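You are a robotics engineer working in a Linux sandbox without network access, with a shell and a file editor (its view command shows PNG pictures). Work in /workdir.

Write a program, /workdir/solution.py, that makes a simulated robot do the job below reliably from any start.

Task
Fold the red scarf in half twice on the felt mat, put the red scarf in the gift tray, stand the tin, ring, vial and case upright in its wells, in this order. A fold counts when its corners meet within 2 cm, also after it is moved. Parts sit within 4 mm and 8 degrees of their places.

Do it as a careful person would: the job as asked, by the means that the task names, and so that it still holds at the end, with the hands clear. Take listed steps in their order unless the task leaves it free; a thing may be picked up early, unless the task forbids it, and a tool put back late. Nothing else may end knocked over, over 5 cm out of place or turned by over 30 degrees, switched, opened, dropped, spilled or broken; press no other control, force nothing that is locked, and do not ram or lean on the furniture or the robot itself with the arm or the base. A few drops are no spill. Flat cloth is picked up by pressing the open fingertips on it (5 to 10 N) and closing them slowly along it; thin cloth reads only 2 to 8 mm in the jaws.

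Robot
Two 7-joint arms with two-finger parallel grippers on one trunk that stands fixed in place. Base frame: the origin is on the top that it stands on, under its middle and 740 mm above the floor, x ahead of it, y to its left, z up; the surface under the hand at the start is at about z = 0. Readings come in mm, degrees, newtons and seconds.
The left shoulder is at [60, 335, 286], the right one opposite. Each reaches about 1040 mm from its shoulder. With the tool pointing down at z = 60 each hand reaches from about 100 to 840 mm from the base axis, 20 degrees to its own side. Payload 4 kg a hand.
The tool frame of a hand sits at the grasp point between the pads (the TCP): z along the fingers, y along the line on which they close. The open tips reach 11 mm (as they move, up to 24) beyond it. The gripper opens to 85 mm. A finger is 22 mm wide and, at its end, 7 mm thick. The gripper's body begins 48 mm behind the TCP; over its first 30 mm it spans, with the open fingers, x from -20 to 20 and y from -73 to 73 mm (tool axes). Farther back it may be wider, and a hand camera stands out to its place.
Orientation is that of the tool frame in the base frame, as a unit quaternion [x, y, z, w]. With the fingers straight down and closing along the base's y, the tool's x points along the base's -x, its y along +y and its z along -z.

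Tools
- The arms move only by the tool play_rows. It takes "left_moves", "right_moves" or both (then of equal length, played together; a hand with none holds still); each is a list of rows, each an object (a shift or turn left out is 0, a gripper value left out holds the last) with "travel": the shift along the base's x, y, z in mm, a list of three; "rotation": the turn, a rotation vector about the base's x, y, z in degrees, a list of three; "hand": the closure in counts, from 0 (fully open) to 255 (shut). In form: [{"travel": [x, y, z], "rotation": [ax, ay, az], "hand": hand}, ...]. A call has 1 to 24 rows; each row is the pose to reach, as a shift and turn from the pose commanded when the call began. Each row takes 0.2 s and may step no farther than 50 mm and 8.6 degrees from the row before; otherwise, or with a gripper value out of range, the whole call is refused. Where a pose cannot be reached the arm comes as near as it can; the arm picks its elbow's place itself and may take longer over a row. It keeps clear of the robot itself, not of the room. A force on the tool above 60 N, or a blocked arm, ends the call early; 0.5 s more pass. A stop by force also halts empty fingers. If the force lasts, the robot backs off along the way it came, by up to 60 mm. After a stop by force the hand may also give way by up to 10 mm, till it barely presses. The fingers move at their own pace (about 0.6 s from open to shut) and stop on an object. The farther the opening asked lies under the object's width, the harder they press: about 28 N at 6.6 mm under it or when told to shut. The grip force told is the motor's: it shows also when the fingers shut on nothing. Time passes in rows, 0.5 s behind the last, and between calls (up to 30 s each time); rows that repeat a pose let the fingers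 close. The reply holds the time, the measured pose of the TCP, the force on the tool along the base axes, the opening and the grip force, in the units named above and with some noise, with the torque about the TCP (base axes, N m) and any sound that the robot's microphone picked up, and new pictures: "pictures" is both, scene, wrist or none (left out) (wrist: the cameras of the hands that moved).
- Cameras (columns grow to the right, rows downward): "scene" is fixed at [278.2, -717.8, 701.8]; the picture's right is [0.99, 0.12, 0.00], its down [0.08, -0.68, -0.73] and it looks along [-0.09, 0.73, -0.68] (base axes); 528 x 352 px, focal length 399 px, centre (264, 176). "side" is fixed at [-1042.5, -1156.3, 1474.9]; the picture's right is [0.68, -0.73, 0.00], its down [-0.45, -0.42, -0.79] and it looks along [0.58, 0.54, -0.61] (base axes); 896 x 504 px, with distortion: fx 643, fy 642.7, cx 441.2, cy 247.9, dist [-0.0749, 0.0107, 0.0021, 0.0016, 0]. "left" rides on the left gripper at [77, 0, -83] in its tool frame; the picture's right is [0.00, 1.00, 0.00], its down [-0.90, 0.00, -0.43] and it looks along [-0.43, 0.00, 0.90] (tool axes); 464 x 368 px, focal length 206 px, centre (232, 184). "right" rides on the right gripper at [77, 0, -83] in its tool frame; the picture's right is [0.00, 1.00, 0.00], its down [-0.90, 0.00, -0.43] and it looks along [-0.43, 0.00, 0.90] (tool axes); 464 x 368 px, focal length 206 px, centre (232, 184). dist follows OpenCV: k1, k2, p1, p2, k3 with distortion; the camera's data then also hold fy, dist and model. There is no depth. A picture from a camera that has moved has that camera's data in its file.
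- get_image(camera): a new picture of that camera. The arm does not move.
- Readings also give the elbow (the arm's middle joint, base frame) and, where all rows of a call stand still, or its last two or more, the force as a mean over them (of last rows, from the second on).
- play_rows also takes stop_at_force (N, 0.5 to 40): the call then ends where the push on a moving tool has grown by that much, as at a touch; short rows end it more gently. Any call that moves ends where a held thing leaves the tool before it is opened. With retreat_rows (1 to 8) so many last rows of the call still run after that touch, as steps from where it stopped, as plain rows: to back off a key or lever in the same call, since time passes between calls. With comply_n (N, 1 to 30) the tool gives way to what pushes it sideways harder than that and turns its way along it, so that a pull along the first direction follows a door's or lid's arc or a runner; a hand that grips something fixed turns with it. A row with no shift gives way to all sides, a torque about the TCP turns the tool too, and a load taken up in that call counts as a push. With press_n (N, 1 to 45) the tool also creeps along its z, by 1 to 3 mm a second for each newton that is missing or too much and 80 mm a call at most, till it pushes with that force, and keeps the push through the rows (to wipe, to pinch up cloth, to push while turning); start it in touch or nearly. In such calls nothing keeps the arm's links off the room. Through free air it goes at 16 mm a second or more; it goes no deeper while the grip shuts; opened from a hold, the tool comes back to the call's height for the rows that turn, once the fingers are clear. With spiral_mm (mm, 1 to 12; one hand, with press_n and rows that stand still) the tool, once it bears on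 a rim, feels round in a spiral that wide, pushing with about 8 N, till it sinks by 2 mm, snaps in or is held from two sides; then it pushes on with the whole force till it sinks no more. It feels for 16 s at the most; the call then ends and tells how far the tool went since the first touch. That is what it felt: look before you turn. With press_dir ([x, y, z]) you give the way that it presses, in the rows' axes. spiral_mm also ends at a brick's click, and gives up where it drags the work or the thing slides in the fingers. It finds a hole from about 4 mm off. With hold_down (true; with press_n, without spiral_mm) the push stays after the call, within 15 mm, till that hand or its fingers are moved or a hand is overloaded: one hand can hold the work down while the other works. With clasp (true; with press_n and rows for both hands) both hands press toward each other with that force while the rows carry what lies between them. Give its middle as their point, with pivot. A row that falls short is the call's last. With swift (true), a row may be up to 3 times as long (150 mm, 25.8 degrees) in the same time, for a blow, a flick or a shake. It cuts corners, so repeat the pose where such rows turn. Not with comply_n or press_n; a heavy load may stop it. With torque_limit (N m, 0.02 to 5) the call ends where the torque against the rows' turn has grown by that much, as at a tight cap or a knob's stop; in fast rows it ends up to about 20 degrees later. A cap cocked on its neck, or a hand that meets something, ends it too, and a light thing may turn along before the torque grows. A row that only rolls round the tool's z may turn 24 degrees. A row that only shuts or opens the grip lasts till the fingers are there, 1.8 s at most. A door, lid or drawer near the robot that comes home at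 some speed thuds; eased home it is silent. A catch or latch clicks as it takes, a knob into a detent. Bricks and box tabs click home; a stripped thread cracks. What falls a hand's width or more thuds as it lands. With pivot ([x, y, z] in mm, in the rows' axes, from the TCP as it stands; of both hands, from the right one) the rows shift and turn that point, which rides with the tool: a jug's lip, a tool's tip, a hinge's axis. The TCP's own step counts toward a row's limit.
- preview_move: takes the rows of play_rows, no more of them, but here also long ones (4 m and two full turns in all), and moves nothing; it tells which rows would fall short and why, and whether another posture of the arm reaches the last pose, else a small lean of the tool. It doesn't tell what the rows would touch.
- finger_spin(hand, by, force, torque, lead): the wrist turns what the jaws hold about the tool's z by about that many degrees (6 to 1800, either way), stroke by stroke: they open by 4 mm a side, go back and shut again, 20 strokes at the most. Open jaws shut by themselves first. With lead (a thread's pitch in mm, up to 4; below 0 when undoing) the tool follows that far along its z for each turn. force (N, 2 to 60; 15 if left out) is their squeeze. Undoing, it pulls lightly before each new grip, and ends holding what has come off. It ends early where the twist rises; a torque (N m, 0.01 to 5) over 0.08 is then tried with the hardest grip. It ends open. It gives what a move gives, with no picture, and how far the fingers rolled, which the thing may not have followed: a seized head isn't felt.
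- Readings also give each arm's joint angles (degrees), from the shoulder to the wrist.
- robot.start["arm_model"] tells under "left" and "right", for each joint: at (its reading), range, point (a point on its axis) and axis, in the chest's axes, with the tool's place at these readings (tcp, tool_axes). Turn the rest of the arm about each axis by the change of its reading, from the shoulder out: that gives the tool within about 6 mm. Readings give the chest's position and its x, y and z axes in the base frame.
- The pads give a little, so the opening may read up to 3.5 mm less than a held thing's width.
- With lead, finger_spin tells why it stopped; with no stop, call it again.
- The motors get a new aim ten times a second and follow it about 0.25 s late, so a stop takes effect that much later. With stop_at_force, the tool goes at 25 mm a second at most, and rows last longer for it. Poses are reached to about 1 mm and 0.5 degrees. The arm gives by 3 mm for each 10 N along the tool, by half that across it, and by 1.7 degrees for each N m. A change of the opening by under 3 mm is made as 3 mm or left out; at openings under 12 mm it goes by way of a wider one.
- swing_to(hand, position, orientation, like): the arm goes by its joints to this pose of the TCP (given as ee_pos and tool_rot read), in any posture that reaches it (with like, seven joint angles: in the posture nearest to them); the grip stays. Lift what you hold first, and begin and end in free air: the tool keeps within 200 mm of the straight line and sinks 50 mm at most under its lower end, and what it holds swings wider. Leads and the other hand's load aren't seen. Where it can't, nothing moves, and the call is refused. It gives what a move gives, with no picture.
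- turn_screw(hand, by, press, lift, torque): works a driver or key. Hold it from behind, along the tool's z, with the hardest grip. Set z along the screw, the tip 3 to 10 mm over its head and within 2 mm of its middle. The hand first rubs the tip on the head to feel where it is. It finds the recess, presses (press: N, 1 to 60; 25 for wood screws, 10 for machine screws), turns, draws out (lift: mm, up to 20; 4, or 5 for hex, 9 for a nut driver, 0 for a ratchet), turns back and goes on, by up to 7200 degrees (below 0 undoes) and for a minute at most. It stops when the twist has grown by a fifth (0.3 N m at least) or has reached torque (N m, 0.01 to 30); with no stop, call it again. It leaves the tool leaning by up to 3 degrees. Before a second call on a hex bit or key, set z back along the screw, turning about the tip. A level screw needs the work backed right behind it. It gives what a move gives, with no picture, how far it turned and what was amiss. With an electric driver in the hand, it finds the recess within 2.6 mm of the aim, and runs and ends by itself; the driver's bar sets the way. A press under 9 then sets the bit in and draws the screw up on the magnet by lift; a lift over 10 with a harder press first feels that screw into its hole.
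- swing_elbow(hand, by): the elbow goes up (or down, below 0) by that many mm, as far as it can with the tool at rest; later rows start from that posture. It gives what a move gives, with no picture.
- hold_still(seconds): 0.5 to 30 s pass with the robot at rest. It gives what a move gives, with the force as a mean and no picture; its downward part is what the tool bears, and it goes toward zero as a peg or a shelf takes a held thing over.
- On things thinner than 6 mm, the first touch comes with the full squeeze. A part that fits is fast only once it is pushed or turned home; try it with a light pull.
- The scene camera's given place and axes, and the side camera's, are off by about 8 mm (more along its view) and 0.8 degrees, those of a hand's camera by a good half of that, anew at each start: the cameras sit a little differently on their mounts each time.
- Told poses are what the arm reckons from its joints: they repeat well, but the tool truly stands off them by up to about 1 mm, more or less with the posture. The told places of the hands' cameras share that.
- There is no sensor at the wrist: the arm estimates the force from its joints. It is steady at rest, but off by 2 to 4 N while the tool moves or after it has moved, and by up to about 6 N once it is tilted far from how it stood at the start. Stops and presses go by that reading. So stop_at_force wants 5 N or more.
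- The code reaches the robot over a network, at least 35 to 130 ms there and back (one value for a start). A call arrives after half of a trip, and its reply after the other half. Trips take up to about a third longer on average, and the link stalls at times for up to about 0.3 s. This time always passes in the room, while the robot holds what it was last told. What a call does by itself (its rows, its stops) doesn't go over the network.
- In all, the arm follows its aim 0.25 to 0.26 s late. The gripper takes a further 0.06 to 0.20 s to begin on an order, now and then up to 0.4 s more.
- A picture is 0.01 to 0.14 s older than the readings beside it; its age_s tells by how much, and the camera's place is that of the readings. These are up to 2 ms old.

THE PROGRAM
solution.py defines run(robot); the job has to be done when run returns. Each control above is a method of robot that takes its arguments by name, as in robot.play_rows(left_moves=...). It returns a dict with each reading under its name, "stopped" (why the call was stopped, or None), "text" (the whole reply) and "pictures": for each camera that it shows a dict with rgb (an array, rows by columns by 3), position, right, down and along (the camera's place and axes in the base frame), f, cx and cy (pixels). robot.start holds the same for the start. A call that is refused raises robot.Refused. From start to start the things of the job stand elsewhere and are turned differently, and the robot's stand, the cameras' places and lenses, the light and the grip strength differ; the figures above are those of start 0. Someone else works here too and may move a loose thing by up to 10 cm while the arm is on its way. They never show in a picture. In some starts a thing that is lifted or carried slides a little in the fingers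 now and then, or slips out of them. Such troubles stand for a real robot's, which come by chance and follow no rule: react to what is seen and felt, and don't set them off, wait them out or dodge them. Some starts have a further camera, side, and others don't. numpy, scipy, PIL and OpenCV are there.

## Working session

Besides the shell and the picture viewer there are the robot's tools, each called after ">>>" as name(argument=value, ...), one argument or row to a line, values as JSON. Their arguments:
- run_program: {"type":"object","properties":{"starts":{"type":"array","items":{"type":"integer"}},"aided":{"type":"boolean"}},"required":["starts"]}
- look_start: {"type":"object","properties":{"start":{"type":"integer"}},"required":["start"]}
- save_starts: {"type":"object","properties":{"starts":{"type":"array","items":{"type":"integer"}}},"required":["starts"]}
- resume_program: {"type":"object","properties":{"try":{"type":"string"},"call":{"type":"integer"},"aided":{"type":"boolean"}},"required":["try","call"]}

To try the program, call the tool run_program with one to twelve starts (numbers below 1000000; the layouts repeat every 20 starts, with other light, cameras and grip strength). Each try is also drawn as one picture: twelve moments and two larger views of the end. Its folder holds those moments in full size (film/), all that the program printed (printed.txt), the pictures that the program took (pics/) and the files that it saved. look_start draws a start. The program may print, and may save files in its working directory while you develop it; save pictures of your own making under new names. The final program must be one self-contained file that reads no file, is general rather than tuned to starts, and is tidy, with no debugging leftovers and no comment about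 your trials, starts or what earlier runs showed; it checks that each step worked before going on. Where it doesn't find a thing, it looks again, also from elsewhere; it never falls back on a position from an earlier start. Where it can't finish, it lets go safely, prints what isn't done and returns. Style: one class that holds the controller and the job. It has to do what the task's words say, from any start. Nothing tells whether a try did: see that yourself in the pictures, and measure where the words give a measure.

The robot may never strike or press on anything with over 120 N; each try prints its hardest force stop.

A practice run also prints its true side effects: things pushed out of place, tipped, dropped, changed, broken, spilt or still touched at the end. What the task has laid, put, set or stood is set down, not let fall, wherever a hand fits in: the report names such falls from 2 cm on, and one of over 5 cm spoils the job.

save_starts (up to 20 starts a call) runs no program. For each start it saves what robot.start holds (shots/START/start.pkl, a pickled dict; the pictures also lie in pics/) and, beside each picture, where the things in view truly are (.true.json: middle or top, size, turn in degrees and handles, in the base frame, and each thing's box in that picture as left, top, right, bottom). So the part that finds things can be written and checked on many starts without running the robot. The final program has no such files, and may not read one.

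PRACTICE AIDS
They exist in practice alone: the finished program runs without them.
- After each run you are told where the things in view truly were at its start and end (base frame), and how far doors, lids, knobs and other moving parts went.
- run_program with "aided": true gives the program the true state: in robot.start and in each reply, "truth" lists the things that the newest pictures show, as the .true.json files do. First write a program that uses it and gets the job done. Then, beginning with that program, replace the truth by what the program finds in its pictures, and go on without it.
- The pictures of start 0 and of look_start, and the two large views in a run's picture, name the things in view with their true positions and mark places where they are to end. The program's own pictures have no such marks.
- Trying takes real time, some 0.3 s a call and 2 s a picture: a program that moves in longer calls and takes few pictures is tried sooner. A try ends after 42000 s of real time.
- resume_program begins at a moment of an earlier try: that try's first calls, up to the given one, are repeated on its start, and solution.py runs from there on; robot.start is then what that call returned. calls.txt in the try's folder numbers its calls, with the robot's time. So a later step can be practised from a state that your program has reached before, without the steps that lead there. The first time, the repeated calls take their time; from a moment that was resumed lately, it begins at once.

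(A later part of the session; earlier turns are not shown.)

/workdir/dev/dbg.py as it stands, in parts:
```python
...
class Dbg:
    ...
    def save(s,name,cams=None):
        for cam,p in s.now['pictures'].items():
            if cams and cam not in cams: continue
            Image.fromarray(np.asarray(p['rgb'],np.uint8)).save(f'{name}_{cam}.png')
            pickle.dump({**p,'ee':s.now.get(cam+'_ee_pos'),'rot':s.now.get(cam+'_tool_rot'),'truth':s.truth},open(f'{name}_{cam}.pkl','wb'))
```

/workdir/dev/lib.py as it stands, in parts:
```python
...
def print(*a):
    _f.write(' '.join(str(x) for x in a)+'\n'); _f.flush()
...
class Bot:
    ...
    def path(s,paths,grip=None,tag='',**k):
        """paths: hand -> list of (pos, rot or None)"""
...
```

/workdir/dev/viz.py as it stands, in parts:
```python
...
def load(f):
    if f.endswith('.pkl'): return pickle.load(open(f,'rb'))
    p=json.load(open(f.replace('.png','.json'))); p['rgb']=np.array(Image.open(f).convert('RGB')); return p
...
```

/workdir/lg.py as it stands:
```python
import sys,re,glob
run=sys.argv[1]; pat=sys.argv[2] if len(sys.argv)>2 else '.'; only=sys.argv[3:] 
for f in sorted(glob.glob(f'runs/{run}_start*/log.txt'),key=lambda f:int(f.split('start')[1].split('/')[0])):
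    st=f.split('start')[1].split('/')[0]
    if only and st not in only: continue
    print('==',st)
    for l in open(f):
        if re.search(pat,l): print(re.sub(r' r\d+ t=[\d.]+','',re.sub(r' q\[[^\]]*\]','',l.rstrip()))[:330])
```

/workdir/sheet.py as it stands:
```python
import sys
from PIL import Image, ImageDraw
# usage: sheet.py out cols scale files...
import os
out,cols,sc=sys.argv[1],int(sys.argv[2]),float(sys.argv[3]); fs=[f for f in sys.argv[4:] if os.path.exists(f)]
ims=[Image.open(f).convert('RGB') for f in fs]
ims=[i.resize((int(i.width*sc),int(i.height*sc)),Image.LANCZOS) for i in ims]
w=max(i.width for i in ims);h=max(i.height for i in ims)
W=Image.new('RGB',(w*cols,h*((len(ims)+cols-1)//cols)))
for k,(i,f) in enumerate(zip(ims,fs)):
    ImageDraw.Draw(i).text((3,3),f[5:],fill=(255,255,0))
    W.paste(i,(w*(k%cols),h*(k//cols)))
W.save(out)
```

>>> run_program(
  starts=[0,2,3,5,6,8,9,12,16,18],
  aided=true,
)

```text
start 0: the program ran to its end; ended at 100 s after 36 calls; force stops 0; side effects: none; picture: runs/026_start0/film.png
truly, at the start (base frame, mm): red scarf middle [400.0, 353.0, 3.0], its own corners [[220.0, 533.0, 3.0], [220.0, 173.0, 3.0], [580.0, 173.0, 3.0], [580.0, 533.0, 3.0]], 100% lying open; felt mat top [460.0, 373.0, 3.0], turned 90.0 degrees; gift tray top [292.0, -37.0, 4.0], turned 90.0 degrees; hair pin tin middle [81.0, -224.0, 13.0], turned -163.0 degrees; wooden scarf ring middle [187.0, -309.0, 13.0], turned 4.0 degrees; glitter vial middle [101.0, -143.0, 21.0], turned -26.0 degrees; brooch case middle [392.0, -306.0, 15.0], turned -133.0 degrees; small wicker basket middle [504.0, -78.0, 20.0], turned -91.0 degrees; gift tray middle [292.0, -77.0, 15.0], turned -90.0 degrees; bare hair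 stick middle [232.0, -446.0, 22.0], turned -90.0 degrees
truly, at the end (base frame, mm): red scarf middle [400.0, 353.0, 3.0], its own corners [[220.0, 533.0, 3.0], [220.0, 173.0, 3.0], [580.0, 173.0, 3.0], [580.0, 533.0, 3.0]], 100% lying open; felt mat top [460.0, 373.0, 3.0], turned 90.0 degrees; gift tray top [292.0, -37.0, 4.0], turned 90.0 degrees; hair pin tin middle [81.0, -224.0, 13.0], turned -163.0 degrees; wooden scarf ring middle [187.0, -309.0, 13.0], turned 4.0 degrees; glitter vial middle [101.0, -143.0, 21.0], turned -26.0 degrees; brooch case middle [392.0, -306.0, 15.0], turned -133.0 degrees; bare hair stick middle [232.0, -446.0, 22.0], turned -90.0 degrees; gift tray middle [292.0, -77.0, 15.0], turned -90.0 degrees; bare hair stick middle [232.0, -484.0, 22.0], turned -90.0 degrees; small wicker basket middle [504.0, -78.0, 20.0], turned -91.0 degrees; stick rest middle [210.0, -485.0, 11.0], turned -90.0 degrees; bare hair stick middle [232.0, -522.0, 22.0], turned -90.0 degrees; folded teal t-shirt middle [345.0, 768.0, 31.0], turned -89.0 degrees; pearl bead middle [260.0, -630.0, 11.0], turned -90.0 degrees; folded teal t-shirt middle [355.0, 772.0, 10.0], turned -91.0 degrees

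start 2: the program ran to its end; ended at 104 s after 36 calls; force stops 0; side effects: none; picture: runs/026_start2/film.png
truly, at the start (base frame, mm): red scarf middle [400.0, 153.0, 3.0], its own corners [[220.0, 333.0, 3.0], [220.0, -27.0, 3.0], [580.0, -27.0, 3.0], [580.0, 333.0, 3.0]], 100% lying open; felt mat top [460.0, 173.0, 3.0], turned 90.0 degrees; gift tray top [292.0, -237.0, 4.0], turned 90.0 degrees; hair pin tin middle [545.0, -533.0, 13.0], turned -57.0 degrees; wooden scarf ring middle [162.0, -542.0, 13.0], turned -142.0 degrees; glitter vial middle [370.0, -502.0, 21.0], turned 82.0 degrees; brooch case middle [302.0, -531.0, 15.0], turned -171.0 degrees; gift tray middle [292.0, -277.0, 15.0], turned -90.0 degrees; small wicker basket middle [531.0, -291.0, 20.0], turned -88.0 degrees; bare hair stick middle [232.0, -646.0, 22.0], turned -90.0 degrees; bare hair stick middle [232.0, -684.0, 22.0], turned -90.0 degrees; stick rest middle [210.0, -685.0, 11.0], turned -90.0 degrees; bare hair stick middle [232.0, -722.0, 22.0], turned -90.0 degrees; hair stick pattern card middle [619.0, -845.0, 133.0], turned -90.0 degrees
truly, at the end (base frame, mm): red scarf middle [400.0, 153.0, 3.0], its own corners [[220.0, 333.0, 3.0], [220.0, -27.0, 3.0], [580.0, -27.0, 3.0], [580.0, 333.0, 3.0]], 100% lying open; felt mat top [460.0, 173.0, 3.0], turned 90.0 degrees; gift tray top [292.0, -237.0, 4.0], turned 90.0 degrees; hair pin tin middle [545.0, -533.0, 13.0], turned -57.0 degrees; wooden scarf ring middle [162.0, -542.0, 13.0], turned -142.0 degrees; glitter vial middle [370.0, -502.0, 21.0], turned 82.0 degrees; brooch case middle [302.0, -531.0, 15.0], turned -171.0 degrees; bare hair stick middle [232.0, -646.0, 22.0],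 turned -90.0 degrees; bare hair stick middle [232.0, -684.0, 22.0], turned -90.0 degrees; stick rest middle [210.0, -685.0, 11.0], turned -90.0 degrees; bare hair stick middle [232.0, -722.0, 22.0], turned -90.0 degrees; gift tray middle [292.0, -277.0, 15.0], turned -90.0 degrees; folded teal t-shirt middle [345.0, 568.0, 31.0], turned -89.0 degrees; folded teal t-shirt middle [355.0, 572.0, 10.0], turned -91.0 degrees; pearl bead middle [260.0, -830.0, 11.0], turned -90.0 degrees; pearl bead middle [210.0, -830.0, 11.0], turned -90.0 degrees

start 3: the program ran to its end; ended at 90 s after 35 calls; force stops 0; side effects: none; picture: runs/026_start3/film.png
truly, at the start (base frame, mm): red scarf middle [400.0, 353.0, 3.0], its own corners [[220.0, 533.0, 3.0], [220.0, 173.0, 3.0], [580.0, 173.0, 3.0], [580.0, 533.0, 3.0]], 100% lying open; felt mat top [460.0, 373.0, 3.0], turned 90.0 degrees; gift tray top [292.0, -37.0, 4.0], turned 90.0 degrees; hair pin tin middle [21.0, -241.0, 13.0], turned 1.0 degrees; wooden scarf ring middle [322.0, -288.0, 13.0], turned 91.0 degrees; glitter vial middle [374.0, -270.0, 21.0], turned -58.0 degrees; brooch case middle [108.0, -138.0, 15.0], turned 102.0 degrees; small wicker basket middle [523.0, -125.0, 20.0], turned -90.0 degrees; gift tray middle [292.0, -77.0, 15.0], turned -90.0 degrees; bare hair stick middle [232.0, -446.0, 22.0], turned -90.0 degrees
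truly, at the end (base frame, mm): red scarf middle [400.0, 353.0, 3.0], its own corners [[220.0, 533.0, 3.0], [220.0, 173.0, 3.0], [580.0, 173.0, 3.0], [580.0, 533.0, 3.0]], 100% lying open; felt mat top [460.0, 373.0, 3.0], turned 90.0 degrees; gift tray top [292.0, -37.0, 4.0], turned 90.0 degrees; hair pin tin middle [21.0, -241.0, 13.0], turned 1.0 degrees; wooden scarf ring middle [322.0, -288.0, 13.0], turned 91.0 degrees; glitter vial middle [374.0, -270.0, 21.0], turned -58.0 degrees; brooch case middle [108.0, -138.0, 15.0], turned 102.0 degrees; gift tray middle [292.0, -77.0, 15.0], turned -90.0 degrees; bare hair stick middle [232.0, -446.0, 22.0], turned -90.0 degrees; folded teal t-shirt middle [345.0, 768.0, 31.0], turned -89.0 degrees; bare hair stick middle [232.0, -484.0, 22.0], turned -90.0 degrees; folded teal t-shirt middle [355.0, 772.0, 10.0], turned -91.0 degrees; stick rest middle [210.0, -485.0, 11.0], turned -90.0 degrees; bare hair stick middle [232.0, -522.0, 22.0], turned -90.0 degrees

start 5: the program ran to its end; ended at 107 s after 36 calls; force stops 0; side effects: none; picture: runs/026_start5/film.png
truly, at the start (base frame, mm): red scarf middle [400.0, 353.0, 3.0], its own corners [[220.0, 533.0, 3.0], [220.0, 173.0, 3.0], [580.0, 173.0, 3.0], [580.0, 533.0, 3.0]], 100% lying open; felt mat top [460.0, 373.0, 3.0], turned 90.0 degrees; gift tray top [292.0, -37.0, 4.0], turned 90.0 degrees; hair pin tin middle [571.0, -369.0, 13.0], turned -5.0 degrees; wooden scarf ring middle [125.0, -100.0, 13.0], turned -146.0 degrees; glitter vial middle [258.0, -361.0, 21.0], turned -35.0 degrees; brooch case middle [419.0, -350.0, 15.0], turned 14.0 degrees; small wicker basket middle [527.0, -110.0, 20.0], turned -92.0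 degrees; gift tray middle [292.0, -77.0, 15.0], turned -90.0 degrees; bare hair stick middle [232.0, -446.0, 22.0], turned -90.0 degrees; bare hair stick middle [232.0, -484.0, 22.0], turned -90.0 degrees
truly, at the end (base frame, mm): red scarf middle [400.0, 353.0, 3.0], its own corners [[220.0, 533.0, 3.0], [220.0, 173.0, 3.0], [580.0, 173.0, 3.0], [580.0, 533.0, 3.0]], 100% lying open; felt mat top [460.0, 373.0, 3.0], turned 90.0 degrees; gift tray top [292.0, -37.0, 4.0], turned 90.0 degrees; hair pin tin middle [571.0, -369.0, 13.0], turned -5.0 degrees; wooden scarf ring middle [125.0, -100.0, 13.0], turned -146.0 degrees; glitter vial middle [258.0, -361.0, 21.0], turned -35.0 degrees; brooch case middle [419.0, -350.0, 15.0], turned 14.0 degrees; bare hair stick middle [232.0, -446.0, 22.0], turned -90.0 degrees; bare hair stick middle [232.0, -484.0, 22.0], turned -90.0 degrees; stick rest middle [210.0, -485.0, 11.0], turned -90.0 degrees; bare hair stick middle [232.0, -522.0, 22.0], turned -90.0 degrees; small wicker basket middle [527.0, -110.0, 20.0], turned -92.0 degrees; gift tray middle [292.0, -77.0, 15.0], turned -90.0 degrees; hair stick pattern card middle [619.0, -645.0, 133.0], turned -90.0 degrees; pearl bead middle [260.0, -630.0, 11.0], turned -90.0 degrees; folded teal t-shirt middle [345.0, 768.0, 31.0], turned -89.0 degrees

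start 6: the program ran to its end; ended at 89 s after 36 calls; force stops 0; side effects: none; picture: runs/026_start6/film.png
truly, at the start (base frame, mm): red scarf middle [400.0, -47.0, 3.0], its own corners [[220.0, 133.0, 3.0], [220.0, -227.0, 3.0], [580.0, -227.0, 3.0], [580.0, 133.0, 3.0]], 100% lying open; felt mat top [460.0, -27.0, 3.0], turned 90.0 degrees; gift tray top [292.0, -438.0, 4.0], turned 90.0 degrees; hair pin tin middle [269.0, -767.0, 13.0], turned 86.0 degrees; wooden scarf ring middle [412.0, -722.0, 13.0], turned 141.0 degrees; glitter vial middle [91.0, -730.0, 21.0], turned -140.0 degrees; brooch case middle [123.0, -661.0, 15.0], turned 90.0 degrees; bare hair stick middle [232.0, -847.0, 22.0], turned -90.0 degrees; bare hair stick middle [232.0, -885.0, 22.0], turned -90.0 degrees; stick rest middle [210.0, -885.0, 11.0], turned -90.0 degrees; bare hair stick middle [232.0, -923.0, 22.0], turned -90.0 degrees; gift tray middle [292.0, -478.0, 15.0], turned -90.0 degrees; folded teal t-shirt middle [345.0, 368.0, 31.0], turned -89.0 degrees; folded teal t-shirt middle [355.0, 372.0, 10.0], turned -91.0 degrees
truly, at the end (base frame, mm): red scarf middle [400.0, -47.0, 3.0], its own corners [[220.0, 133.0, 3.0], [220.0, -227.0, 3.0], [580.0, -227.0, 3.0], [580.0, 133.0, 3.0]], 100% lying open; felt mat top [460.0, -27.0, 3.0], turned 90.0 degrees; gift tray top [292.0, -438.0, 4.0], turned 90.0 degrees; hair pin tin middle [269.0, -767.0, 13.0], turned 86.0 degrees; wooden scarf ring middle [412.0, -722.0, 13.0], turned 141.0 degrees; glitter vial middle [91.0, -730.0, 21.0], turned -140.0 degrees; brooch case middle [123.0, -661.0, 15.0], turned 90.0 degrees; bare hair stick middle [232.0, -847.0, 22.0], turned -90.0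 degrees; gift tray middle [292.0, -478.0, 15.0], turned -90.0 degrees; bare hair stick middle [232.0, -885.0, 22.0], turned -90.0 degrees; stick rest middle [210.0, -885.0, 11.0], turned -90.0 degrees; bare hair stick middle [232.0, -923.0, 22.0], turned -90.0 degrees; folded teal t-shirt middle [345.0, 368.0, 31.0], turned -89.0 degrees; folded teal t-shirt middle [355.0, 372.0, 10.0], turned -91.0 degrees; teal t-shirt middle [648.0, 452.0, 40.0], its own corners (two of the hem, then the upper outer ends) [[569.0, 447.0, 9.0], [641.0, 456.0, 9.0], [697.0, 353.0, 9.0], [593.0, 529.0, 9.0]], the middle of its top edge [732.0, 429.0, 13.0], 20% lying open; wicker basket middle [645.0, 442.0, 45.0], turned -90.0 degrees

start 8: the program ran to its end; ended at 96 s after 36 calls; force stops 0; side effects: none; picture: runs/026_start8/film.png
truly, at the start (base frame, mm): red scarf middle [400.0, 353.0, 3.0], its own corners [[220.0, 533.0, 3.0], [220.0, 173.0, 3.0], [580.0, 173.0, 3.0], [580.0, 533.0, 3.0]], 100% lying open; felt mat top [460.0, 373.0, 3.0], turned 90.0 degrees; gift tray top [292.0, -37.0, 4.0], turned 90.0 degrees; hair pin tin middle [267.0, -333.0, 13.0], turned -120.0 degrees; wooden scarf ring middle [85.0, -215.0, 13.0], turned -64.0 degrees; glitter vial middle [419.0, -371.0, 21.0], turned 118.0 degrees; brooch case middle [506.0, -316.0, 15.0], turned 105.0 degrees; small wicker basket middle [502.0, -87.0, 20.0], turned -92.0 degrees; gift tray middle [292.0, -77.0, 15.0], turned -90.0 degrees; bare hair stick middle [232.0, -446.0, 22.0], turned -90.0 degrees; bare hair stick middle [232.0, -484.0, 22.0], turned -90.0 degrees; stick rest middle [210.0, -485.0, 11.0], turned -90.0 degrees; bare hair stick middle [232.0, -522.0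, 22.0], turned -90.0 degrees; hair stick pattern card middle [619.0, -645.0, 133.0], turned -90.0 degrees
truly, at the end (base frame, mm): red scarf middle [400.0, 353.0, 3.0], its own corners [[220.0, 533.0, 3.0], [220.0, 173.0, 3.0], [580.0, 173.0, 3.0], [580.0, 533.0, 3.0]], 100% lying open; felt mat top [460.0, 373.0, 3.0], turned 90.0 degrees; gift tray top [292.0, -37.0, 4.0], turned 90.0 degrees; hair pin tin middle [267.0, -333.0, 13.0], turned -120.0 degrees; wooden scarf ring middle [85.0, -215.0, 13.0], turned -64.0 degrees; glitter vial middle [419.0, -371.0, 21.0], turned 118.0 degrees; brooch case middle [506.0, -316.0, 15.0], turned 105.0 degrees; small wicker basket middle [502.0, -87.0, 20.0], turned -92.0 degrees; gift tray middle [292.0, -77.0, 15.0], turned -90.0 degrees; bare hair stick middle [232.0, -446.0, 22.0], turned -90.0 degrees; hair stick pattern card middle [619.0, -645.0, 133.0], turned -90.0 degrees; bare hair stick middle [232.0, -484.0, 22.0], turned -90.0 degrees; folded teal t-shirt middle [345.0, 768.0, 31.0], turned -89.0 degrees; stick rest middle [210.0, -485.0, 11.0], turned -90.0 degrees; bare hair stick middle [232.0, -522.0, 22.0], turned -90.0 degrees; folded teal t-shirt middle [355.0, 772.0, 10.0], turned -91.0 degrees

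start 9: the program ran to its end; ended at 108 s after 36 calls; force stops 1, the hardest at 62 N; side effects: none; picture: runs/026_start9/film.png
truly, at the start (base frame, mm): red scarf middle [350.0, -97.0, 3.0], its own corners [[170.0, 83.0, 3.0], [170.0, -277.0, 3.0], [530.0, -277.0, 3.0], [530.0, 83.0, 3.0]], 100% lying open; felt mat top [410.0, -77.0, 3.0], turned 90.0 degrees; gift tray top [242.0, -487.0, 4.0], turned 90.0 degrees; hair pin tin middle [11.0, -748.0, 13.0], turned 102.0 degrees; wooden scarf ring middle [230.0, -786.0, 13.0], turned 177.0 degrees; glitter vial middle [86.0, -677.0, 21.0], turned -39.0 degrees; brooch case middle [464.0, -746.0, 15.0], turned -91.0 degrees; bare hair stick middle [182.0, -896.0, 22.0], turned -90.0 degrees; bare hair stick middle [182.0, -934.0, 22.0], turned -90.0 degrees; stick rest middle [160.0, -935.0, 11.0], turned -90.0 degrees; bare hair stick middle [182.0, -972.0, 22.0], turned -90.0 degrees; gift tray middle [242.0, -527.0, 15.0], turned -90.0 degrees; pearl bead middle [210.0, -1080.0, 11.0], turned -90.0 degrees; pearl bead middle [160.0, -1080.0, 11.0], turned -90.0 degrees; spacer bead middle [110.0, -1080.0, 8.0], turned -90.0 degrees
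truly, at the end (base frame, mm): red scarf middle [350.0, -97.0, 3.0], its own corners [[170.0, 83.0, 3.0], [170.0, -277.0, 3.0], [530.0, -277.0, 3.0], [530.0, 83.0, 3.0]], 100% lying open; felt mat top [410.0, -77.0, 3.0], turned 90.0 degrees; gift tray top [242.0, -487.0, 4.0], turned 90.0 degrees; hair pin tin middle [-74.0, -757.0, 13.0], turned 99.0 degrees; wooden scarf ring middle [230.0, -786.0, 13.0], turned 177.0 degrees; glitter vial middle [86.0, -677.0, 21.0], turned -39.0 degrees; brooch case middle [464.0, -746.0, 15.0], turned -91.0 degrees; small wicker basket middle [462.0, -536.0, 20.0], turned -96.0 degrees; gift tray middle [242.0, -527.0, 15.0], turned -90.0 degrees; teal t-shirt middle [598.0, 402.0, 40.0], its own corners (two of the hem, then the upper outer ends) [[519.0, 397.0, 9.0], [591.0, 406.0, 9.0], [647.0, 304.0, 9.0], [543.0, 479.0, 9.0]], the middle of its top edge [682.0, 380.0, 13.0], 20% lying open; wicker basket middle [595.0, 393.0, 45.0], turned -90.0 degrees; folded teal t-shirt middle [295.0, 318.0, 31.0], turned -89.0 degrees; bare hair stick middle [182.0, -896.0, 22.0], turned -90.0 degrees; hair stick pattern card middle [569.0, -1095.0, 133.0], turned -90.0 degrees; folded teal t-shirt middle [305.0, 322.0, 10.0], turned -91.0 degrees; bare hair stick middle [182.0, -934.0, 22.0], turned -90.0 degrees

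start 12: the program ran to its end; ended at 92 s after 36 calls; force stops 0; side effects: none; picture: runs/026_start12/film.png
truly, at the start (base frame, mm): red scarf middle [350.0, 3.0, 3.0], its own corners [[170.0, 183.0, 3.0], [170.0, -177.0, 3.0], [530.0, -177.0, 3.0], [530.0, 183.0, 3.0]], 100% lying open; felt mat top [410.0, 23.0, 3.0], turned 90.0 degrees; gift tray top [242.0, -387.0, 4.0], turned 90.0 degrees; hair pin tin middle [75.0, -614.0, 13.0], turned 163.0 degrees; wooden scarf ring middle [369.0, -690.0, 13.0], turned 30.0 degrees; glitter vial middle [469.0, -695.0, 21.0], turned -77.0 degrees; brooch case middle [290.0, -664.0, 15.0], turned -11.0 degrees; bare hair stick middle [182.0, -796.0, 22.0], turned -90.0 degrees; bare hair stick middle [182.0, -834.0, 22.0], turned -90.0 degrees; bare hair stick middle [182.0, -872.0, 22.0], turned -90.0 degrees; stick rest middle [160.0, -835.0, 11.0], turned -90.0 degrees; pearl bead middle [210.0, -980.0, 11.0], turned -90.0 degrees; pearl bead middle [160.0, -980.0, 11.0], turned -90.0 degrees; spacer bead middle [110.0, -980.0, 8.0], turned -90.0 degrees; bead tray middle [160.0, -1080.0, 5.0], turned -90.0 degrees; gift tray middle [242.0, -427.0, 15.0], turned -90.0 degrees
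truly, at the end (base frame, mm): red scarf middle [350.0, 3.0, 3.0], its own corners [[170.0, 183.0, 3.0], [170.0, -177.0, 3.0], [530.0, -177.0, 3.0], [530.0, 183.0, 3.0]], 100% lying open; felt mat top [410.0, 23.0, 3.0], turned 90.0 degrees; gift tray top [242.0, -387.0, 4.0], turned 90.0 degrees; hair pin tin middle [75.0, -614.0, 13.0], turned 163.0 degrees; wooden scarf ring middle [369.0, -690.0, 13.0], turned 30.0 degrees; glitter vial middle [469.0, -695.0, 21.0], turned -77.0 degrees; brooch case middle [290.0, -664.0, 15.0], turned -11.0 degrees; bare hair stick middle [182.0, -796.0, 22.0], turned -90.0 degrees; bare hair stick middle [182.0, -834.0, 22.0], turned -90.0 degrees; gift tray middle [242.0, -427.0, 15.0], turned -90.0 degrees; stick rest middle [160.0, -835.0, 11.0], turned -90.0 degrees; bare hair stick middle [182.0, -872.0, 22.0], turned -90.0 degrees; folded teal t-shirt middle [295.0, 418.0, 31.0], turned -89.0 degrees; small wicker basket middle [457.0, -438.0, 20.0], turned -92.0 degrees; folded teal t-shirt middle [305.0, 422.0, 10.0], turned -91.0 degrees; teal t-shirt middle [598.0, 502.0, 40.0], its own corners (two of the hem, then the upper outer ends) [[519.0, 497.0, 9.0], [591.0, 506.0, 9.0], [647.0, 404.0, 9.0], [543.0, 579.0, 9.0]], the middle of its top edge [682.0, 480.0, 13.0], 20% lying open

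start 16: the program ran to its end; ended at 96 s after 35 calls; force stops 0; side effects: none; picture: runs/026_start16/film.png
truly, at the start (base frame, mm): red scarf middle [400.0, 303.0, 3.0], its own corners [[220.0, 483.0, 3.0], [220.0, 123.0, 3.0], [580.0, 123.0, 3.0], [580.0, 483.0, 3.0]], 100% lying open; felt mat top [460.0, 323.0, 3.0], turned 90.0 degrees; gift tray top [292.0, -87.0, 4.0], turned 90.0 degrees; hair pin tin middle [237.0, -346.0, 13.0], turned -85.0 degrees; wooden scarf ring middle [433.0, -378.0, 13.0], turned 1.0 degrees; glitter vial middle [605.0, -348.0, 21.0], turned -138.0 degrees; brooch case middle [329.0, -384.0, 15.0], turned 121.0 degrees; small wicker basket middle [496.0, -137.0, 20.0], turned -90.0 degrees; gift tray middle [292.0, -127.0, 15.0], turned -90.0 degrees; bare hair stick middle [232.0, -496.0, 22.0], turned -90.0 degrees; bare hair stick middle [232.0, -534.0, 22.0], turned -90.0 degrees
truly, at the end (base frame, mm): red scarf middle [400.0, 303.0, 3.0], its own corners [[220.0, 483.0, 3.0], [220.0, 123.0, 3.0], [580.0, 123.0, 3.0], [580.0, 483.0, 3.0]], 100% lying open; felt mat top [460.0, 323.0, 3.0], turned 90.0 degrees; gift tray top [292.0, -87.0, 4.0], turned 90.0 degrees; hair pin tin middle [237.0, -346.0, 13.0], turned -85.0 degrees; wooden scarf ring middle [433.0, -378.0, 13.0], turned 1.0 degrees; glitter vial middle [605.0, -348.0, 21.0], turned -138.0 degrees; brooch case middle [329.0, -384.0, 15.0], turned 121.0 degrees; bare hair stick middle [232.0, -496.0, 22.0], turned -90.0 degrees; bare hair stick middle [232.0, -534.0, 22.0], turned -90.0 degrees; stick rest middle [210.0, -535.0, 11.0], turned -90.0 degrees; bare hair stick middle [232.0, -572.0, 22.0], turned -90.0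 degrees; gift tray middle [292.0, -127.0, 15.0], turned -90.0 degrees; small wicker basket middle [496.0, -137.0, 20.0], turned -90.0 degrees; pearl bead middle [260.0, -680.0, 11.0], turned -90.0 degrees; folded teal t-shirt middle [345.0, 718.0, 31.0], turned -89.0 degrees; pearl bead middle [210.0, -680.0, 11.0], turned -90.0 degrees

start 18: the program ran to its end; ended at 104 s after 36 calls; force stops 0; side effects: none; picture: runs/026_start18/film.png
truly, at the start (base frame, mm): red scarf middle [350.0, 353.0, 3.0], its own corners [[170.0, 533.0, 3.0], [170.0, 173.0, 3.0], [530.0, 173.0, 3.0], [530.0, 533.0, 3.0]], 100% lying open; felt mat top [410.0, 373.0, 3.0], turned 90.0 degrees; gift tray top [242.0, -37.0, 4.0], turned 90.0 degrees; hair pin tin middle [373.0, -303.0, 13.0], turned -97.0 degrees; wooden scarf ring middle [189.0, -349.0, 13.0], turned 143.0 degrees; glitter vial middle [449.0, -348.0, 21.0], turned 24.0 degrees; brooch case middle [179.0, -275.0, 15.0], turned -66.0 degrees; small wicker basket middle [482.0, -85.0, 20.0], turned -90.0 degrees; hair stick pattern card middle [569.0, -645.0, 133.0], turned -90.0 degrees
truly, at the end (base frame, mm): red scarf middle [350.0, 353.0, 3.0], its own corners [[170.0, 533.0, 3.0], [170.0, 173.0, 3.0], [530.0, 173.0, 3.0], [530.0, 533.0, 3.0]], 100% lying open; felt mat top [410.0, 373.0, 3.0], turned 90.0 degrees; gift tray top [242.0, -37.0, 4.0], turned 90.0 degrees; hair pin tin middle [373.0, -303.0, 13.0], turned -97.0 degrees; wooden scarf ring middle [189.0, -349.0, 13.0], turned 143.0 degrees; glitter vial middle [525.0, -311.0, 21.0], turned 20.0 degrees; brooch case middle [179.0, -275.0, 15.0], turned -66.0 degrees; bare hair stick middle [182.0, -446.0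, 22.0], turned -90.0 degrees; gift tray middle [242.0, -77.0, 15.0], turned -90.0 degrees; bare hair stick middle [182.0, -484.0, 22.0], turned -90.0 degrees; stick rest middle [160.0, -485.0, 11.0], turned -90.0 degrees; bare hair stick middle [182.0, -522.0, 22.0], turned -90.0 degrees; folded teal t-shirt middle [295.0, 768.0, 31.0], turned -89.0 degrees; pearl bead middle [160.0, -630.0, 11.0], turned -90.0 degrees; pearl bead middle [210.0, -630.0, 11.0], turned -90.0 degrees; small wicker basket middle [482.0, -85.0, 20.0], turned -90.0 degrees
```

```bash
cd /workdir; python lg.py 026 'REFUSED|MISSING|reach|stopp|force' | cut -c1-260; python sheet.py pics/a.png 5 0.6 runs/026_start{0,9}/{s0,c0,c1,c2,c3,w0,w1,p0,p1,htin}_right.png;  python sheet.py pics/b.png 4 0.75 runs/026_start{0,3,9,16}/l{tin,ring,vial,case}_right.png
```

```text
== 0
== 2
== 3
[21  swing_to] REFUSED it found no way there; nothing moved
[22  ] r[155,-262,188] F[-1,0,0] w85.3 g0 S[[220,533,3],[220,173,3],[580,173,3],[580,533,3]] top3 op1.0 right hand out of reach, approached as far as the arm can: row 3 (row 3: the arm would meet the robot's body; short by 6.0 mm and 5.0 degrees)
== 5
== 6
== 8
== 9
[1  swing_to] l[423,503,330] F[0,1,-1] w85.2 g0 S[[170,83,3],[170,-277,3],[530,-277,3],[530,83,3]] top3 op1.0 stops so far: 1, the hardest at 62 N stopped (left hand): the force on the tool passed its limit at 62 N (the readings are from after the stop); the c
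== 12
== 16
[20  ] r[172,-314,252] F[-1,0,1] w85.1 g0 S[[220,483,3],[220,123,3],[580,123,3],[580,483,3]] top3 op1.0 right hand out of reach, approached as far as the arm can: row 2 (row 2: the arm would meet the robot's body; short by 8.0 mm and 0.0 degrees)
[21  swing_to] REFUSED it found no way there; nothing moved
[22  ] r[172,-314,252] F[-1,0,2] w85.1 g0 S[[220,483,3],[220,123,3],[580,123,3],[580,483,3]] top3 op1.0 right hand out of reach, approached as far as the arm can: row 1 (row 1: the arm would meet the robot's body; short by 15.0 mm and 8.0 degrees)
[23  ] r[172,-314,252] F[-1,0,2] w85.1 g0 S[[220,483,3],[220,123,3],[580,123,3],[580,483,3]] top3 op1.0 right hand out of reach, approached as far as the arm can: row 1 (row 1: the arm would meet the robot's body; short by 26.0 mm and 0.0 degrees)
== 18
[20  ] r[122,-264,242] F[2,0,4] w85.2 g0 S[[170,533,3],[170,173,3],[530,173,3],[530,533,3]] top3 op1.0 right hand out of reach, approached as far as the arm can: row 3 (row 3: the arm would meet the robot's body; short by 42.0 mm and 0.0 degrees)
```

View /workdir/pics/a.png

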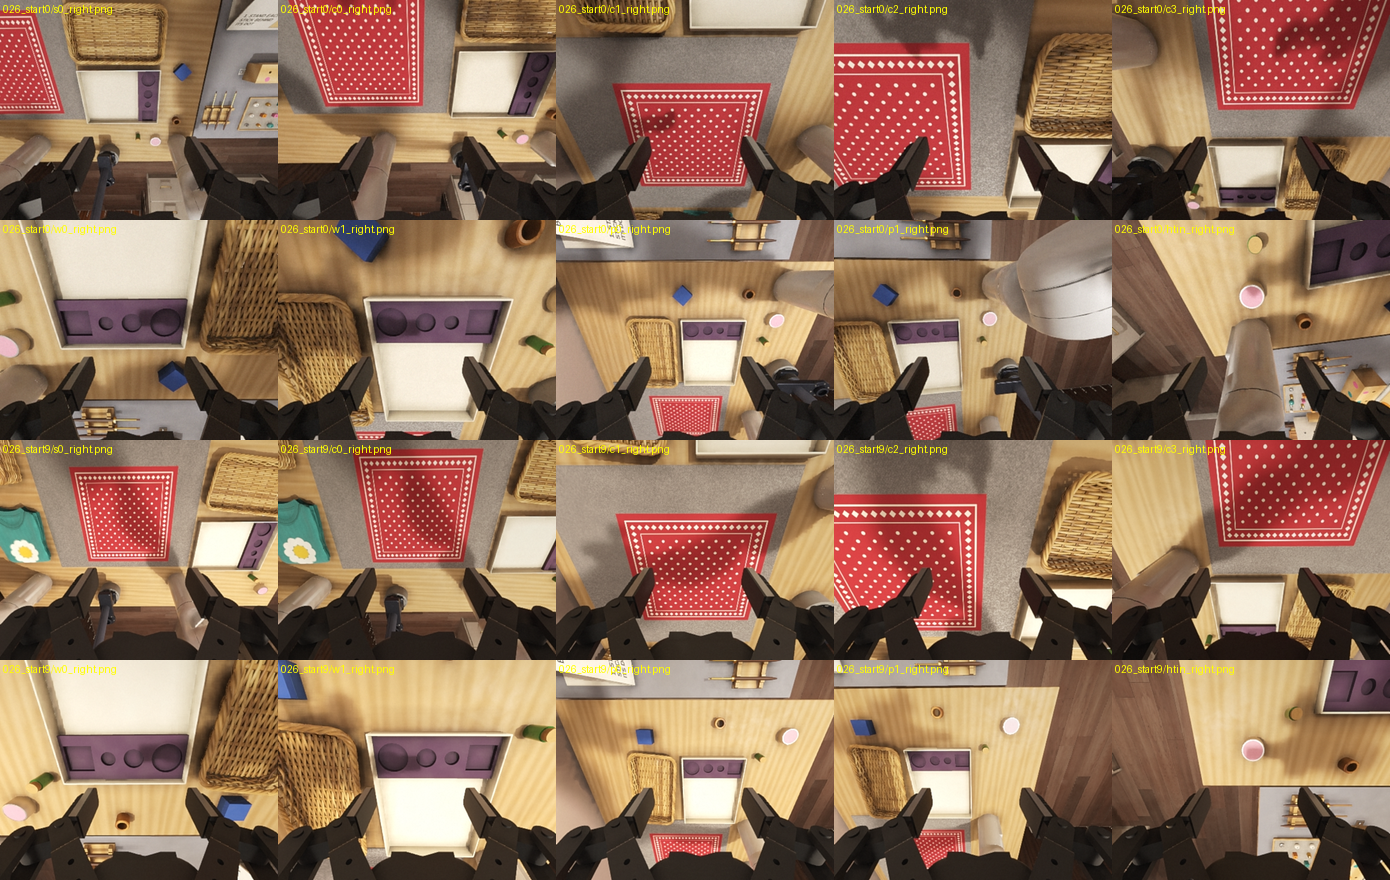

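View /workdir/pics/b.png

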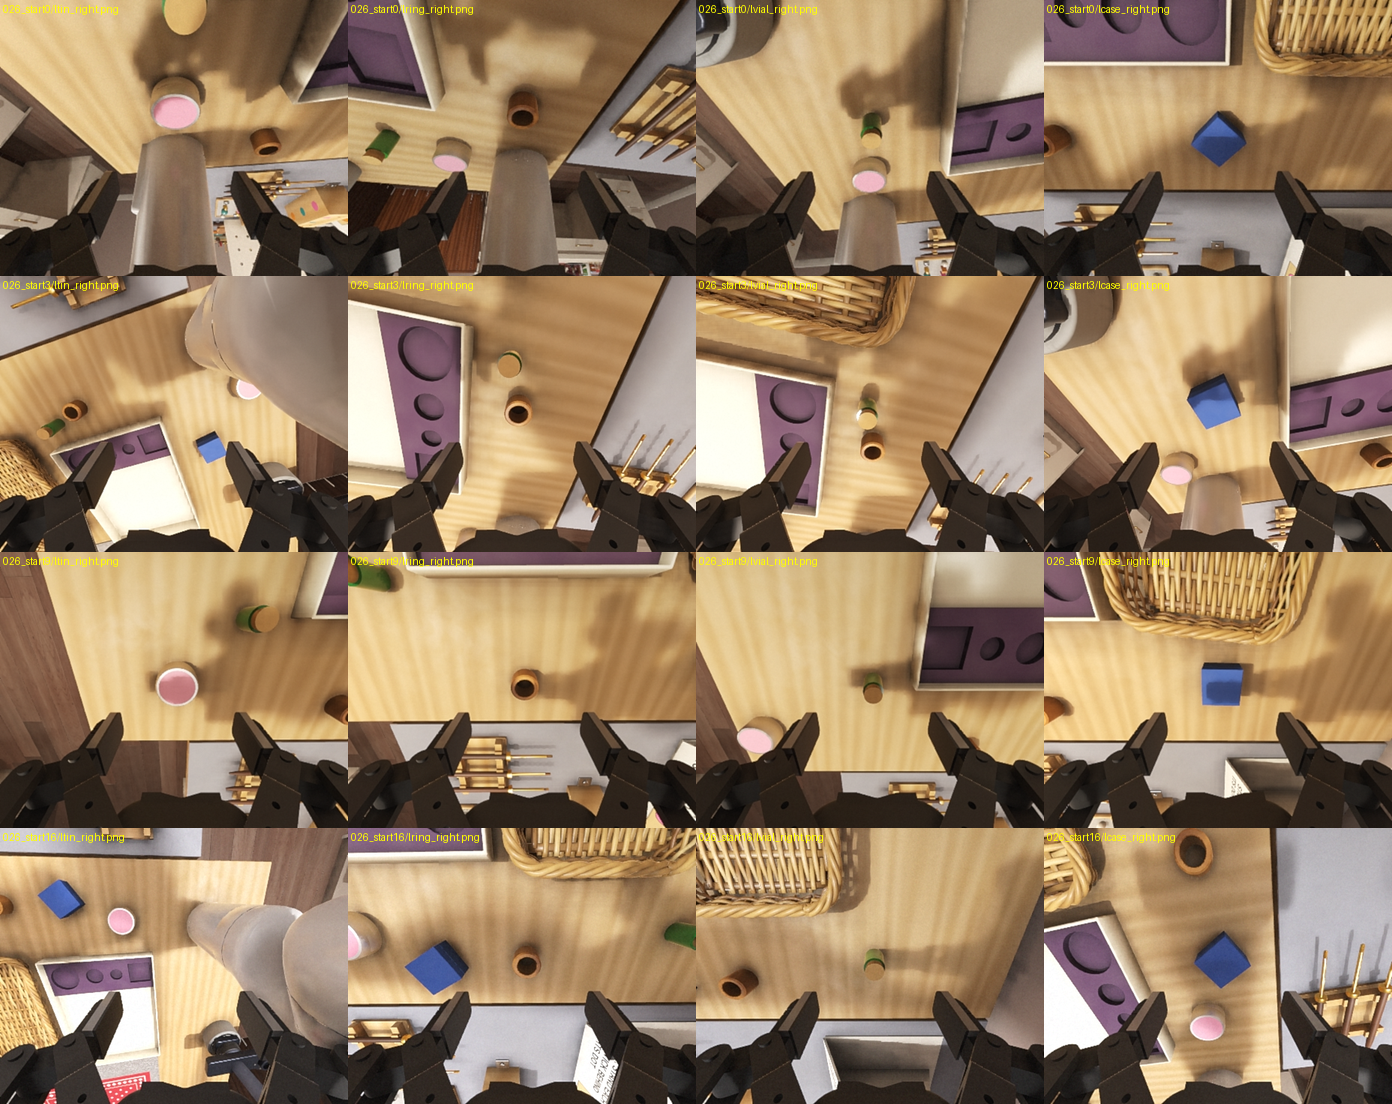

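```bash
cd /workdir
cat > dev/vis0.py <<'E'
import numpy as np, cv2
from scipy.spatial.transform import Rotation as Rot
from scipy.optimize import least_squares
from scipy.ndimage import map_coordinates
def prep(p):
    rgb=np.asarray(p['rgb'],np.float32); lg=np.log(cv2.GaussianBlur(rgb,(0,0),0.6)+6)
    return dict(p,light=lg.mean(2),red=lg[...,0]-lg[...,1],blue=lg[...,2]-lg[...,1],lin=rgb)
def lens(v,m):
    A=np.array([v[k] for k in ('right','down','along')],float).T
    return np.array(v['position'])+A@m[:3],A@Rot.from_rotvec(np.radians(m[3:])).as_matrix()
def project(v,P,m):
    o,A=lens(v,m); d=(P-o)@A
    return v['f']*d[...,:2]/d[...,2:]+[v['cx']-.5,v['cy']-.5]
def ground(v,uv,z,m):
    o,A=lens(v,m); d=np.c_[(uv-[v['cx']-.5,v['cy']-.5])/v['f'],np.ones(len(uv))]@A.T
    return (o+d*((z-o[2])/d[:,2:]))[:,:2]
def outline(v):
    mask=((v['red']>0.65)&(v['blue']>-0.25)).astype(np.uint8)
    mask=cv2.morphologyEx(mask,cv2.MORPH_CLOSE,np.ones((5,5),np.uint8))
    c=max(cv2.findContours(mask,cv2.RETR_EXTERNAL,cv2.CHAIN_APPROX_NONE)[0],key=cv2.contourArea)[:,0].astype(float)
    t=np.roll(c,-4,0)-np.roll(c,4,0); n=np.c_[-t[:,1],t[:,0]]/np.maximum(np.linalg.norm(t,axis=1),1e-6)[:,None]
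    s=np.arange(-3,3.01,.5); S=c[:,None]+s[:,None]*n[:,None]
    at=lambda ch:map_coordinates(ch,[S[...,1],S[...,0]],order=1,cval=np.nan)
    G=at(v['lin'][...,0]-v['lin'][...,1]); L=at(v['light']); R=at(v['red']); B=at(v['blue'])
    hi,lo=G[:,:3].max(1),G[:,-1]
    ok=(L[:,-1]>L[:,0]-0.35)&(R[:,-1]<0.25)&(hi-lo>20)&(B[:,-1]>-0.35)
    off=-3+0.5*(np.clip((G-lo[:,None])/np.maximum(hi-lo,1)[:,None],0,1)[:,3:].sum(1)+2.5)
    return (c+off[:,None]*n)[ok]
def sqd(xy,q):
    a=np.radians(q[2]); d=(xy-q[:2])@np.array([[np.cos(a),-np.sin(a)],[np.sin(a),np.cos(a)]])
    return np.abs(d).max(1)-q[3]/2
def calib(V):
    E=[outline(v)[::2] for v in V]; m0=np.zeros(6)
    (cx,cy),_,a=cv2.minAreaRect(ground(V[0],E[0],3.5,m0).astype(np.float32))
    allp=np.vstack([ground(v,e,3.5,m0) for v,e in zip(V,E)]); (cx,cy),sz,a=cv2.minAreaRect(allp.astype(np.float32))
    x=np.r_[m0,cx,cy,(a+45)%90-45,360]
    def res(x): return np.r_[np.concatenate([sqd(ground(v,e,3.5,x[:6]),x[6:]) for v,e in zip(V,E)]),x[:3]/5,x[3:6]/.5]
    for sc in (5,0.6): r=least_squares(res,x,loss='soft_l1' if sc>1 else 'cauchy',f_scale=sc); x=r.x
    return x,np.median(np.abs(r.fun)),[len(e) for e in E]
E
cat > dev/t1.py <<'E'
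import sys,pickle,time; sys.path.insert(0,'dev')
from vis0 import *
np.set_printoptions(precision=2,suppress=True,linewidth=170)
M={}
for s in (0,2,3,5,6,8,9,12,16,18):
    V=[prep(pickle.load(open(f'runs/026_start{s}/{n}_right.pkl','rb'))) for n in ('c0','c1','c2','c3','s0')]
    t=time.time(); x,e,n=calib(V); M[s]=x[:6]
    T=V[0]['truth']['red scarf']['centre']
    print(s,x[:6],'err',x[6:8]-T[:2],x[8:],round(e,2),n,round(time.time()-t,1))
    for n in ('p1','htin','ltin','hring','lring','hvial','lvial','hcase'):
        if s in (9,18):
            T=pickle.load(open(f'runs/026_start{s}/{n}_right.pkl','rb')); print('   ',n,T['ee'],T['truth']['hair pin tin' if s==9 else 'glitter vial']['centre'])
pickle.dump(M,open('dev/mounts.pkl','wb'))
E
python dev/t1.py
```

```text
0 [-0.31 -1.78  1.48  0.6  -0.16  0.14] err [0.12 0.62] [  0.02 359.21] 0.19 [255, 361, 536, 296, 165] 0.2
2 [-7.22  2.46  1.15 -0.09  0.07  0.43] err [0.02 0.79] [ -0.04 360.  ] 0.12 [377, 361, 334, 273, 291] 0.1
3 [1.53 1.92 0.55 0.57 0.62 0.27] err [-1.11  0.22] [  0.03 359.31] 0.15 [255, 366, 526, 293, 161] 0.1
5 [-1.78 -1.65  0.49  0.58 -0.1  -0.39] err [-0.03 -0.41] [ -0.08 359.62] 0.16 [255, 351, 526, 298, 170] 0.1
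6 [-1.44  2.85  4.99  0.2   0.01 -0.53] err [0.21 0.17] [  0.07 360.21] 0.17 [377, 389, 469, 286, 342] 0.1
8 [-0.37  3.   -8.45  0.26 -0.02 -0.12] err [-2.34  0.64] [  0.1  359.14] 0.2 [251, 341, 324, 320, 169] 0.1
9 [-2.88  5.02 -1.19  0.29 -0.1  -0.02] err [0.35 0.92] [  0.12 359.41] 0.16 [370, 356, 582, 276, 312] 0.2
    p1 [121.8, -714.2, 329.8] [11.0, -748.0, 13.0]
    htin [10.9, -747.9, 190.2] [11.0, -748.0, 13.0]
    ltin [10.7, -747.9, 98.7] [7.0, -749.0, 13.0]
    hring [229.6, -785.9, 190.3] [-74.0, -757.0, 13.0]
    lring [230.8, -785.8, 99.7] [-74.0, -757.0, 13.0]
    hvial [86.0, -677.4, 190.2] [-74.0, -757.0, 13.0]
    lvial [86.1, -676.3, 99.5] [-74.0, -757.0, 13.0]
    hcase [463.8, -745.6, 190.0] [-74.0, -757.0, 13.0]
12 [-0.99 -3.31 -7.03 -0.27  0.52 -0.  ] err [0.11 0.3 ] [ -0.04 360.31] 0.17 [366, 337, 462, 334, 308] 0.1
16 [-2.85  3.8   4.03  0.54 -0.61  0.28] err [0.17 0.52] [  0.07 359.51] 0.16 [264, 371, 625, 275, 190] 0.3
18 [-5.48  2.73  1.2   0.52  0.33 -0.12] err [-0.28  0.51] [  0.04 359.58] 0.15 [259, 364, 487, 279, 165] 0.1
    p1 [121.8, -263.9, 329.8] [449.0, -348.0, 21.0]
    htin [373.2, -303.0, 189.9] [449.0, -348.0, 21.0]
    ltin [372.5, -302.8, 99.9] [449.0, -348.0, 21.0]
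    hring [189.1, -349.3, 190.1] [449.0, -348.0, 21.0]
    lring [187.9, -348.8, 99.1] [449.0, -348.0, 21.0]
    hvial [449.1, -348.0, 189.8] [449.0, -348.0, 21.0]
    lvial [449.0, -347.6, 99.7] [476.0, -335.0, 21.0]
    hcase [179.2, -275.0, 190.2] [525.0, -311.0, 21.0]
```

```bash
cd /workdir; cat > dev/t2.py <<'E'
import sys,pickle,time; sys.path.insert(0,'dev')
from vis0 import *
from PIL import Image
np.set_printoptions(precision=2,suppress=True,linewidth=170)
M=pickle.load(open('dev/mounts.pkl','rb'))
for s in (8,3):
    V=[prep(pickle.load(open(f'runs/026_start{s}/{n}_right.pkl','rb'))) for n in ('c0','c1','c2','c3','s0')]
    x,e,n=calib(V)
    for v in V:
        xy=ground(v,outline(v),3.5,x[:6]); d=xy-[400,353]; out=[]
        for ax in (0,1):
            for sg in (-1,1):
                k=(sg*d[:,ax]>170)&(np.abs(d[:,1-ax])<165); out.append((int(k.sum()),round(float(np.median(d[k,ax])),1) if k.any() else None))
        print(s,v['age_s'],v['ee'],out)
def ortho(v,m,x0,x1,y0,y1,z,s):
    X,Y=np.meshgrid(np.arange(x0,x1,1/s),np.arange(y0,y1,1/s))
    uv=project(v,np.stack([X,Y,np.full_like(X,z)],-1),m).astype(np.float32)
    return cv2.remap(np.asarray(v['rgb'],np.uint8),uv[...,0],uv[...,1],cv2.INTER_CUBIC)
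rows=[]
for s in (0,9,16):
    r=[]
    for n in ('w0','w1'):
        v=pickle.load(open(f'runs/026_start{s}/{n}_right.pkl','rb')); t=v['truth']['gift tray']['centre']
        r.append(ortho(v,M[s],t[0]-115,t[0]+115,t[1]-157,t[1]-57,18,3))
    rows.append(np.hstack(r))
Image.fromarray(np.vstack(rows)).save('pics/b.png')
E
python dev/t2.py
```

```text
8 0.117 [321.5, 193.8, 339.3] [(147, -181.8), (0, None), (166, -179.1), (165, 180.1)]
8 0.11 [391.8, 188.8, 199.7] [(97, -181.8), (95, 177.4), (236, -178.7), (154, 180.2)]
8 0.112 [487.9, 167.3, 139.9] [(76, -181.9), (209, 177.7), (216, -179.0), (18, 180.5)]
8 0.085 [310.1, 232.3, 219.9] [(169, -182.0), (169, 177.2), (201, -178.9), (0, None)]
8 0.085 [380.0, -150.4, 399.5] [(102, -181.9), (52, 177.2), (157, -178.8), (0, None)]
3 0.025 [321.3, 193.9, 340.2] [(150, -180.9), (0, None), (167, -179.4), (168, 179.8)]
3 0.017 [391.0, 189.1, 199.9] [(105, -180.7), (98, 178.5), (244, -179.4), (158, 179.8)]
3 0.03 [487.8, 166.9, 139.9] [(100, -180.8), (203, 178.9), (224, -179.4), (0, None)]
3 0.024 [309.8, 232.3, 220.0] [(170, -180.8), (168, 178.6), (206, -179.5), (0, None)]
3 0.045 [380.0, -150.4, 399.7] [(95, -180.8), (41, 178.6), (161, -179.4), (0, None)]
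```

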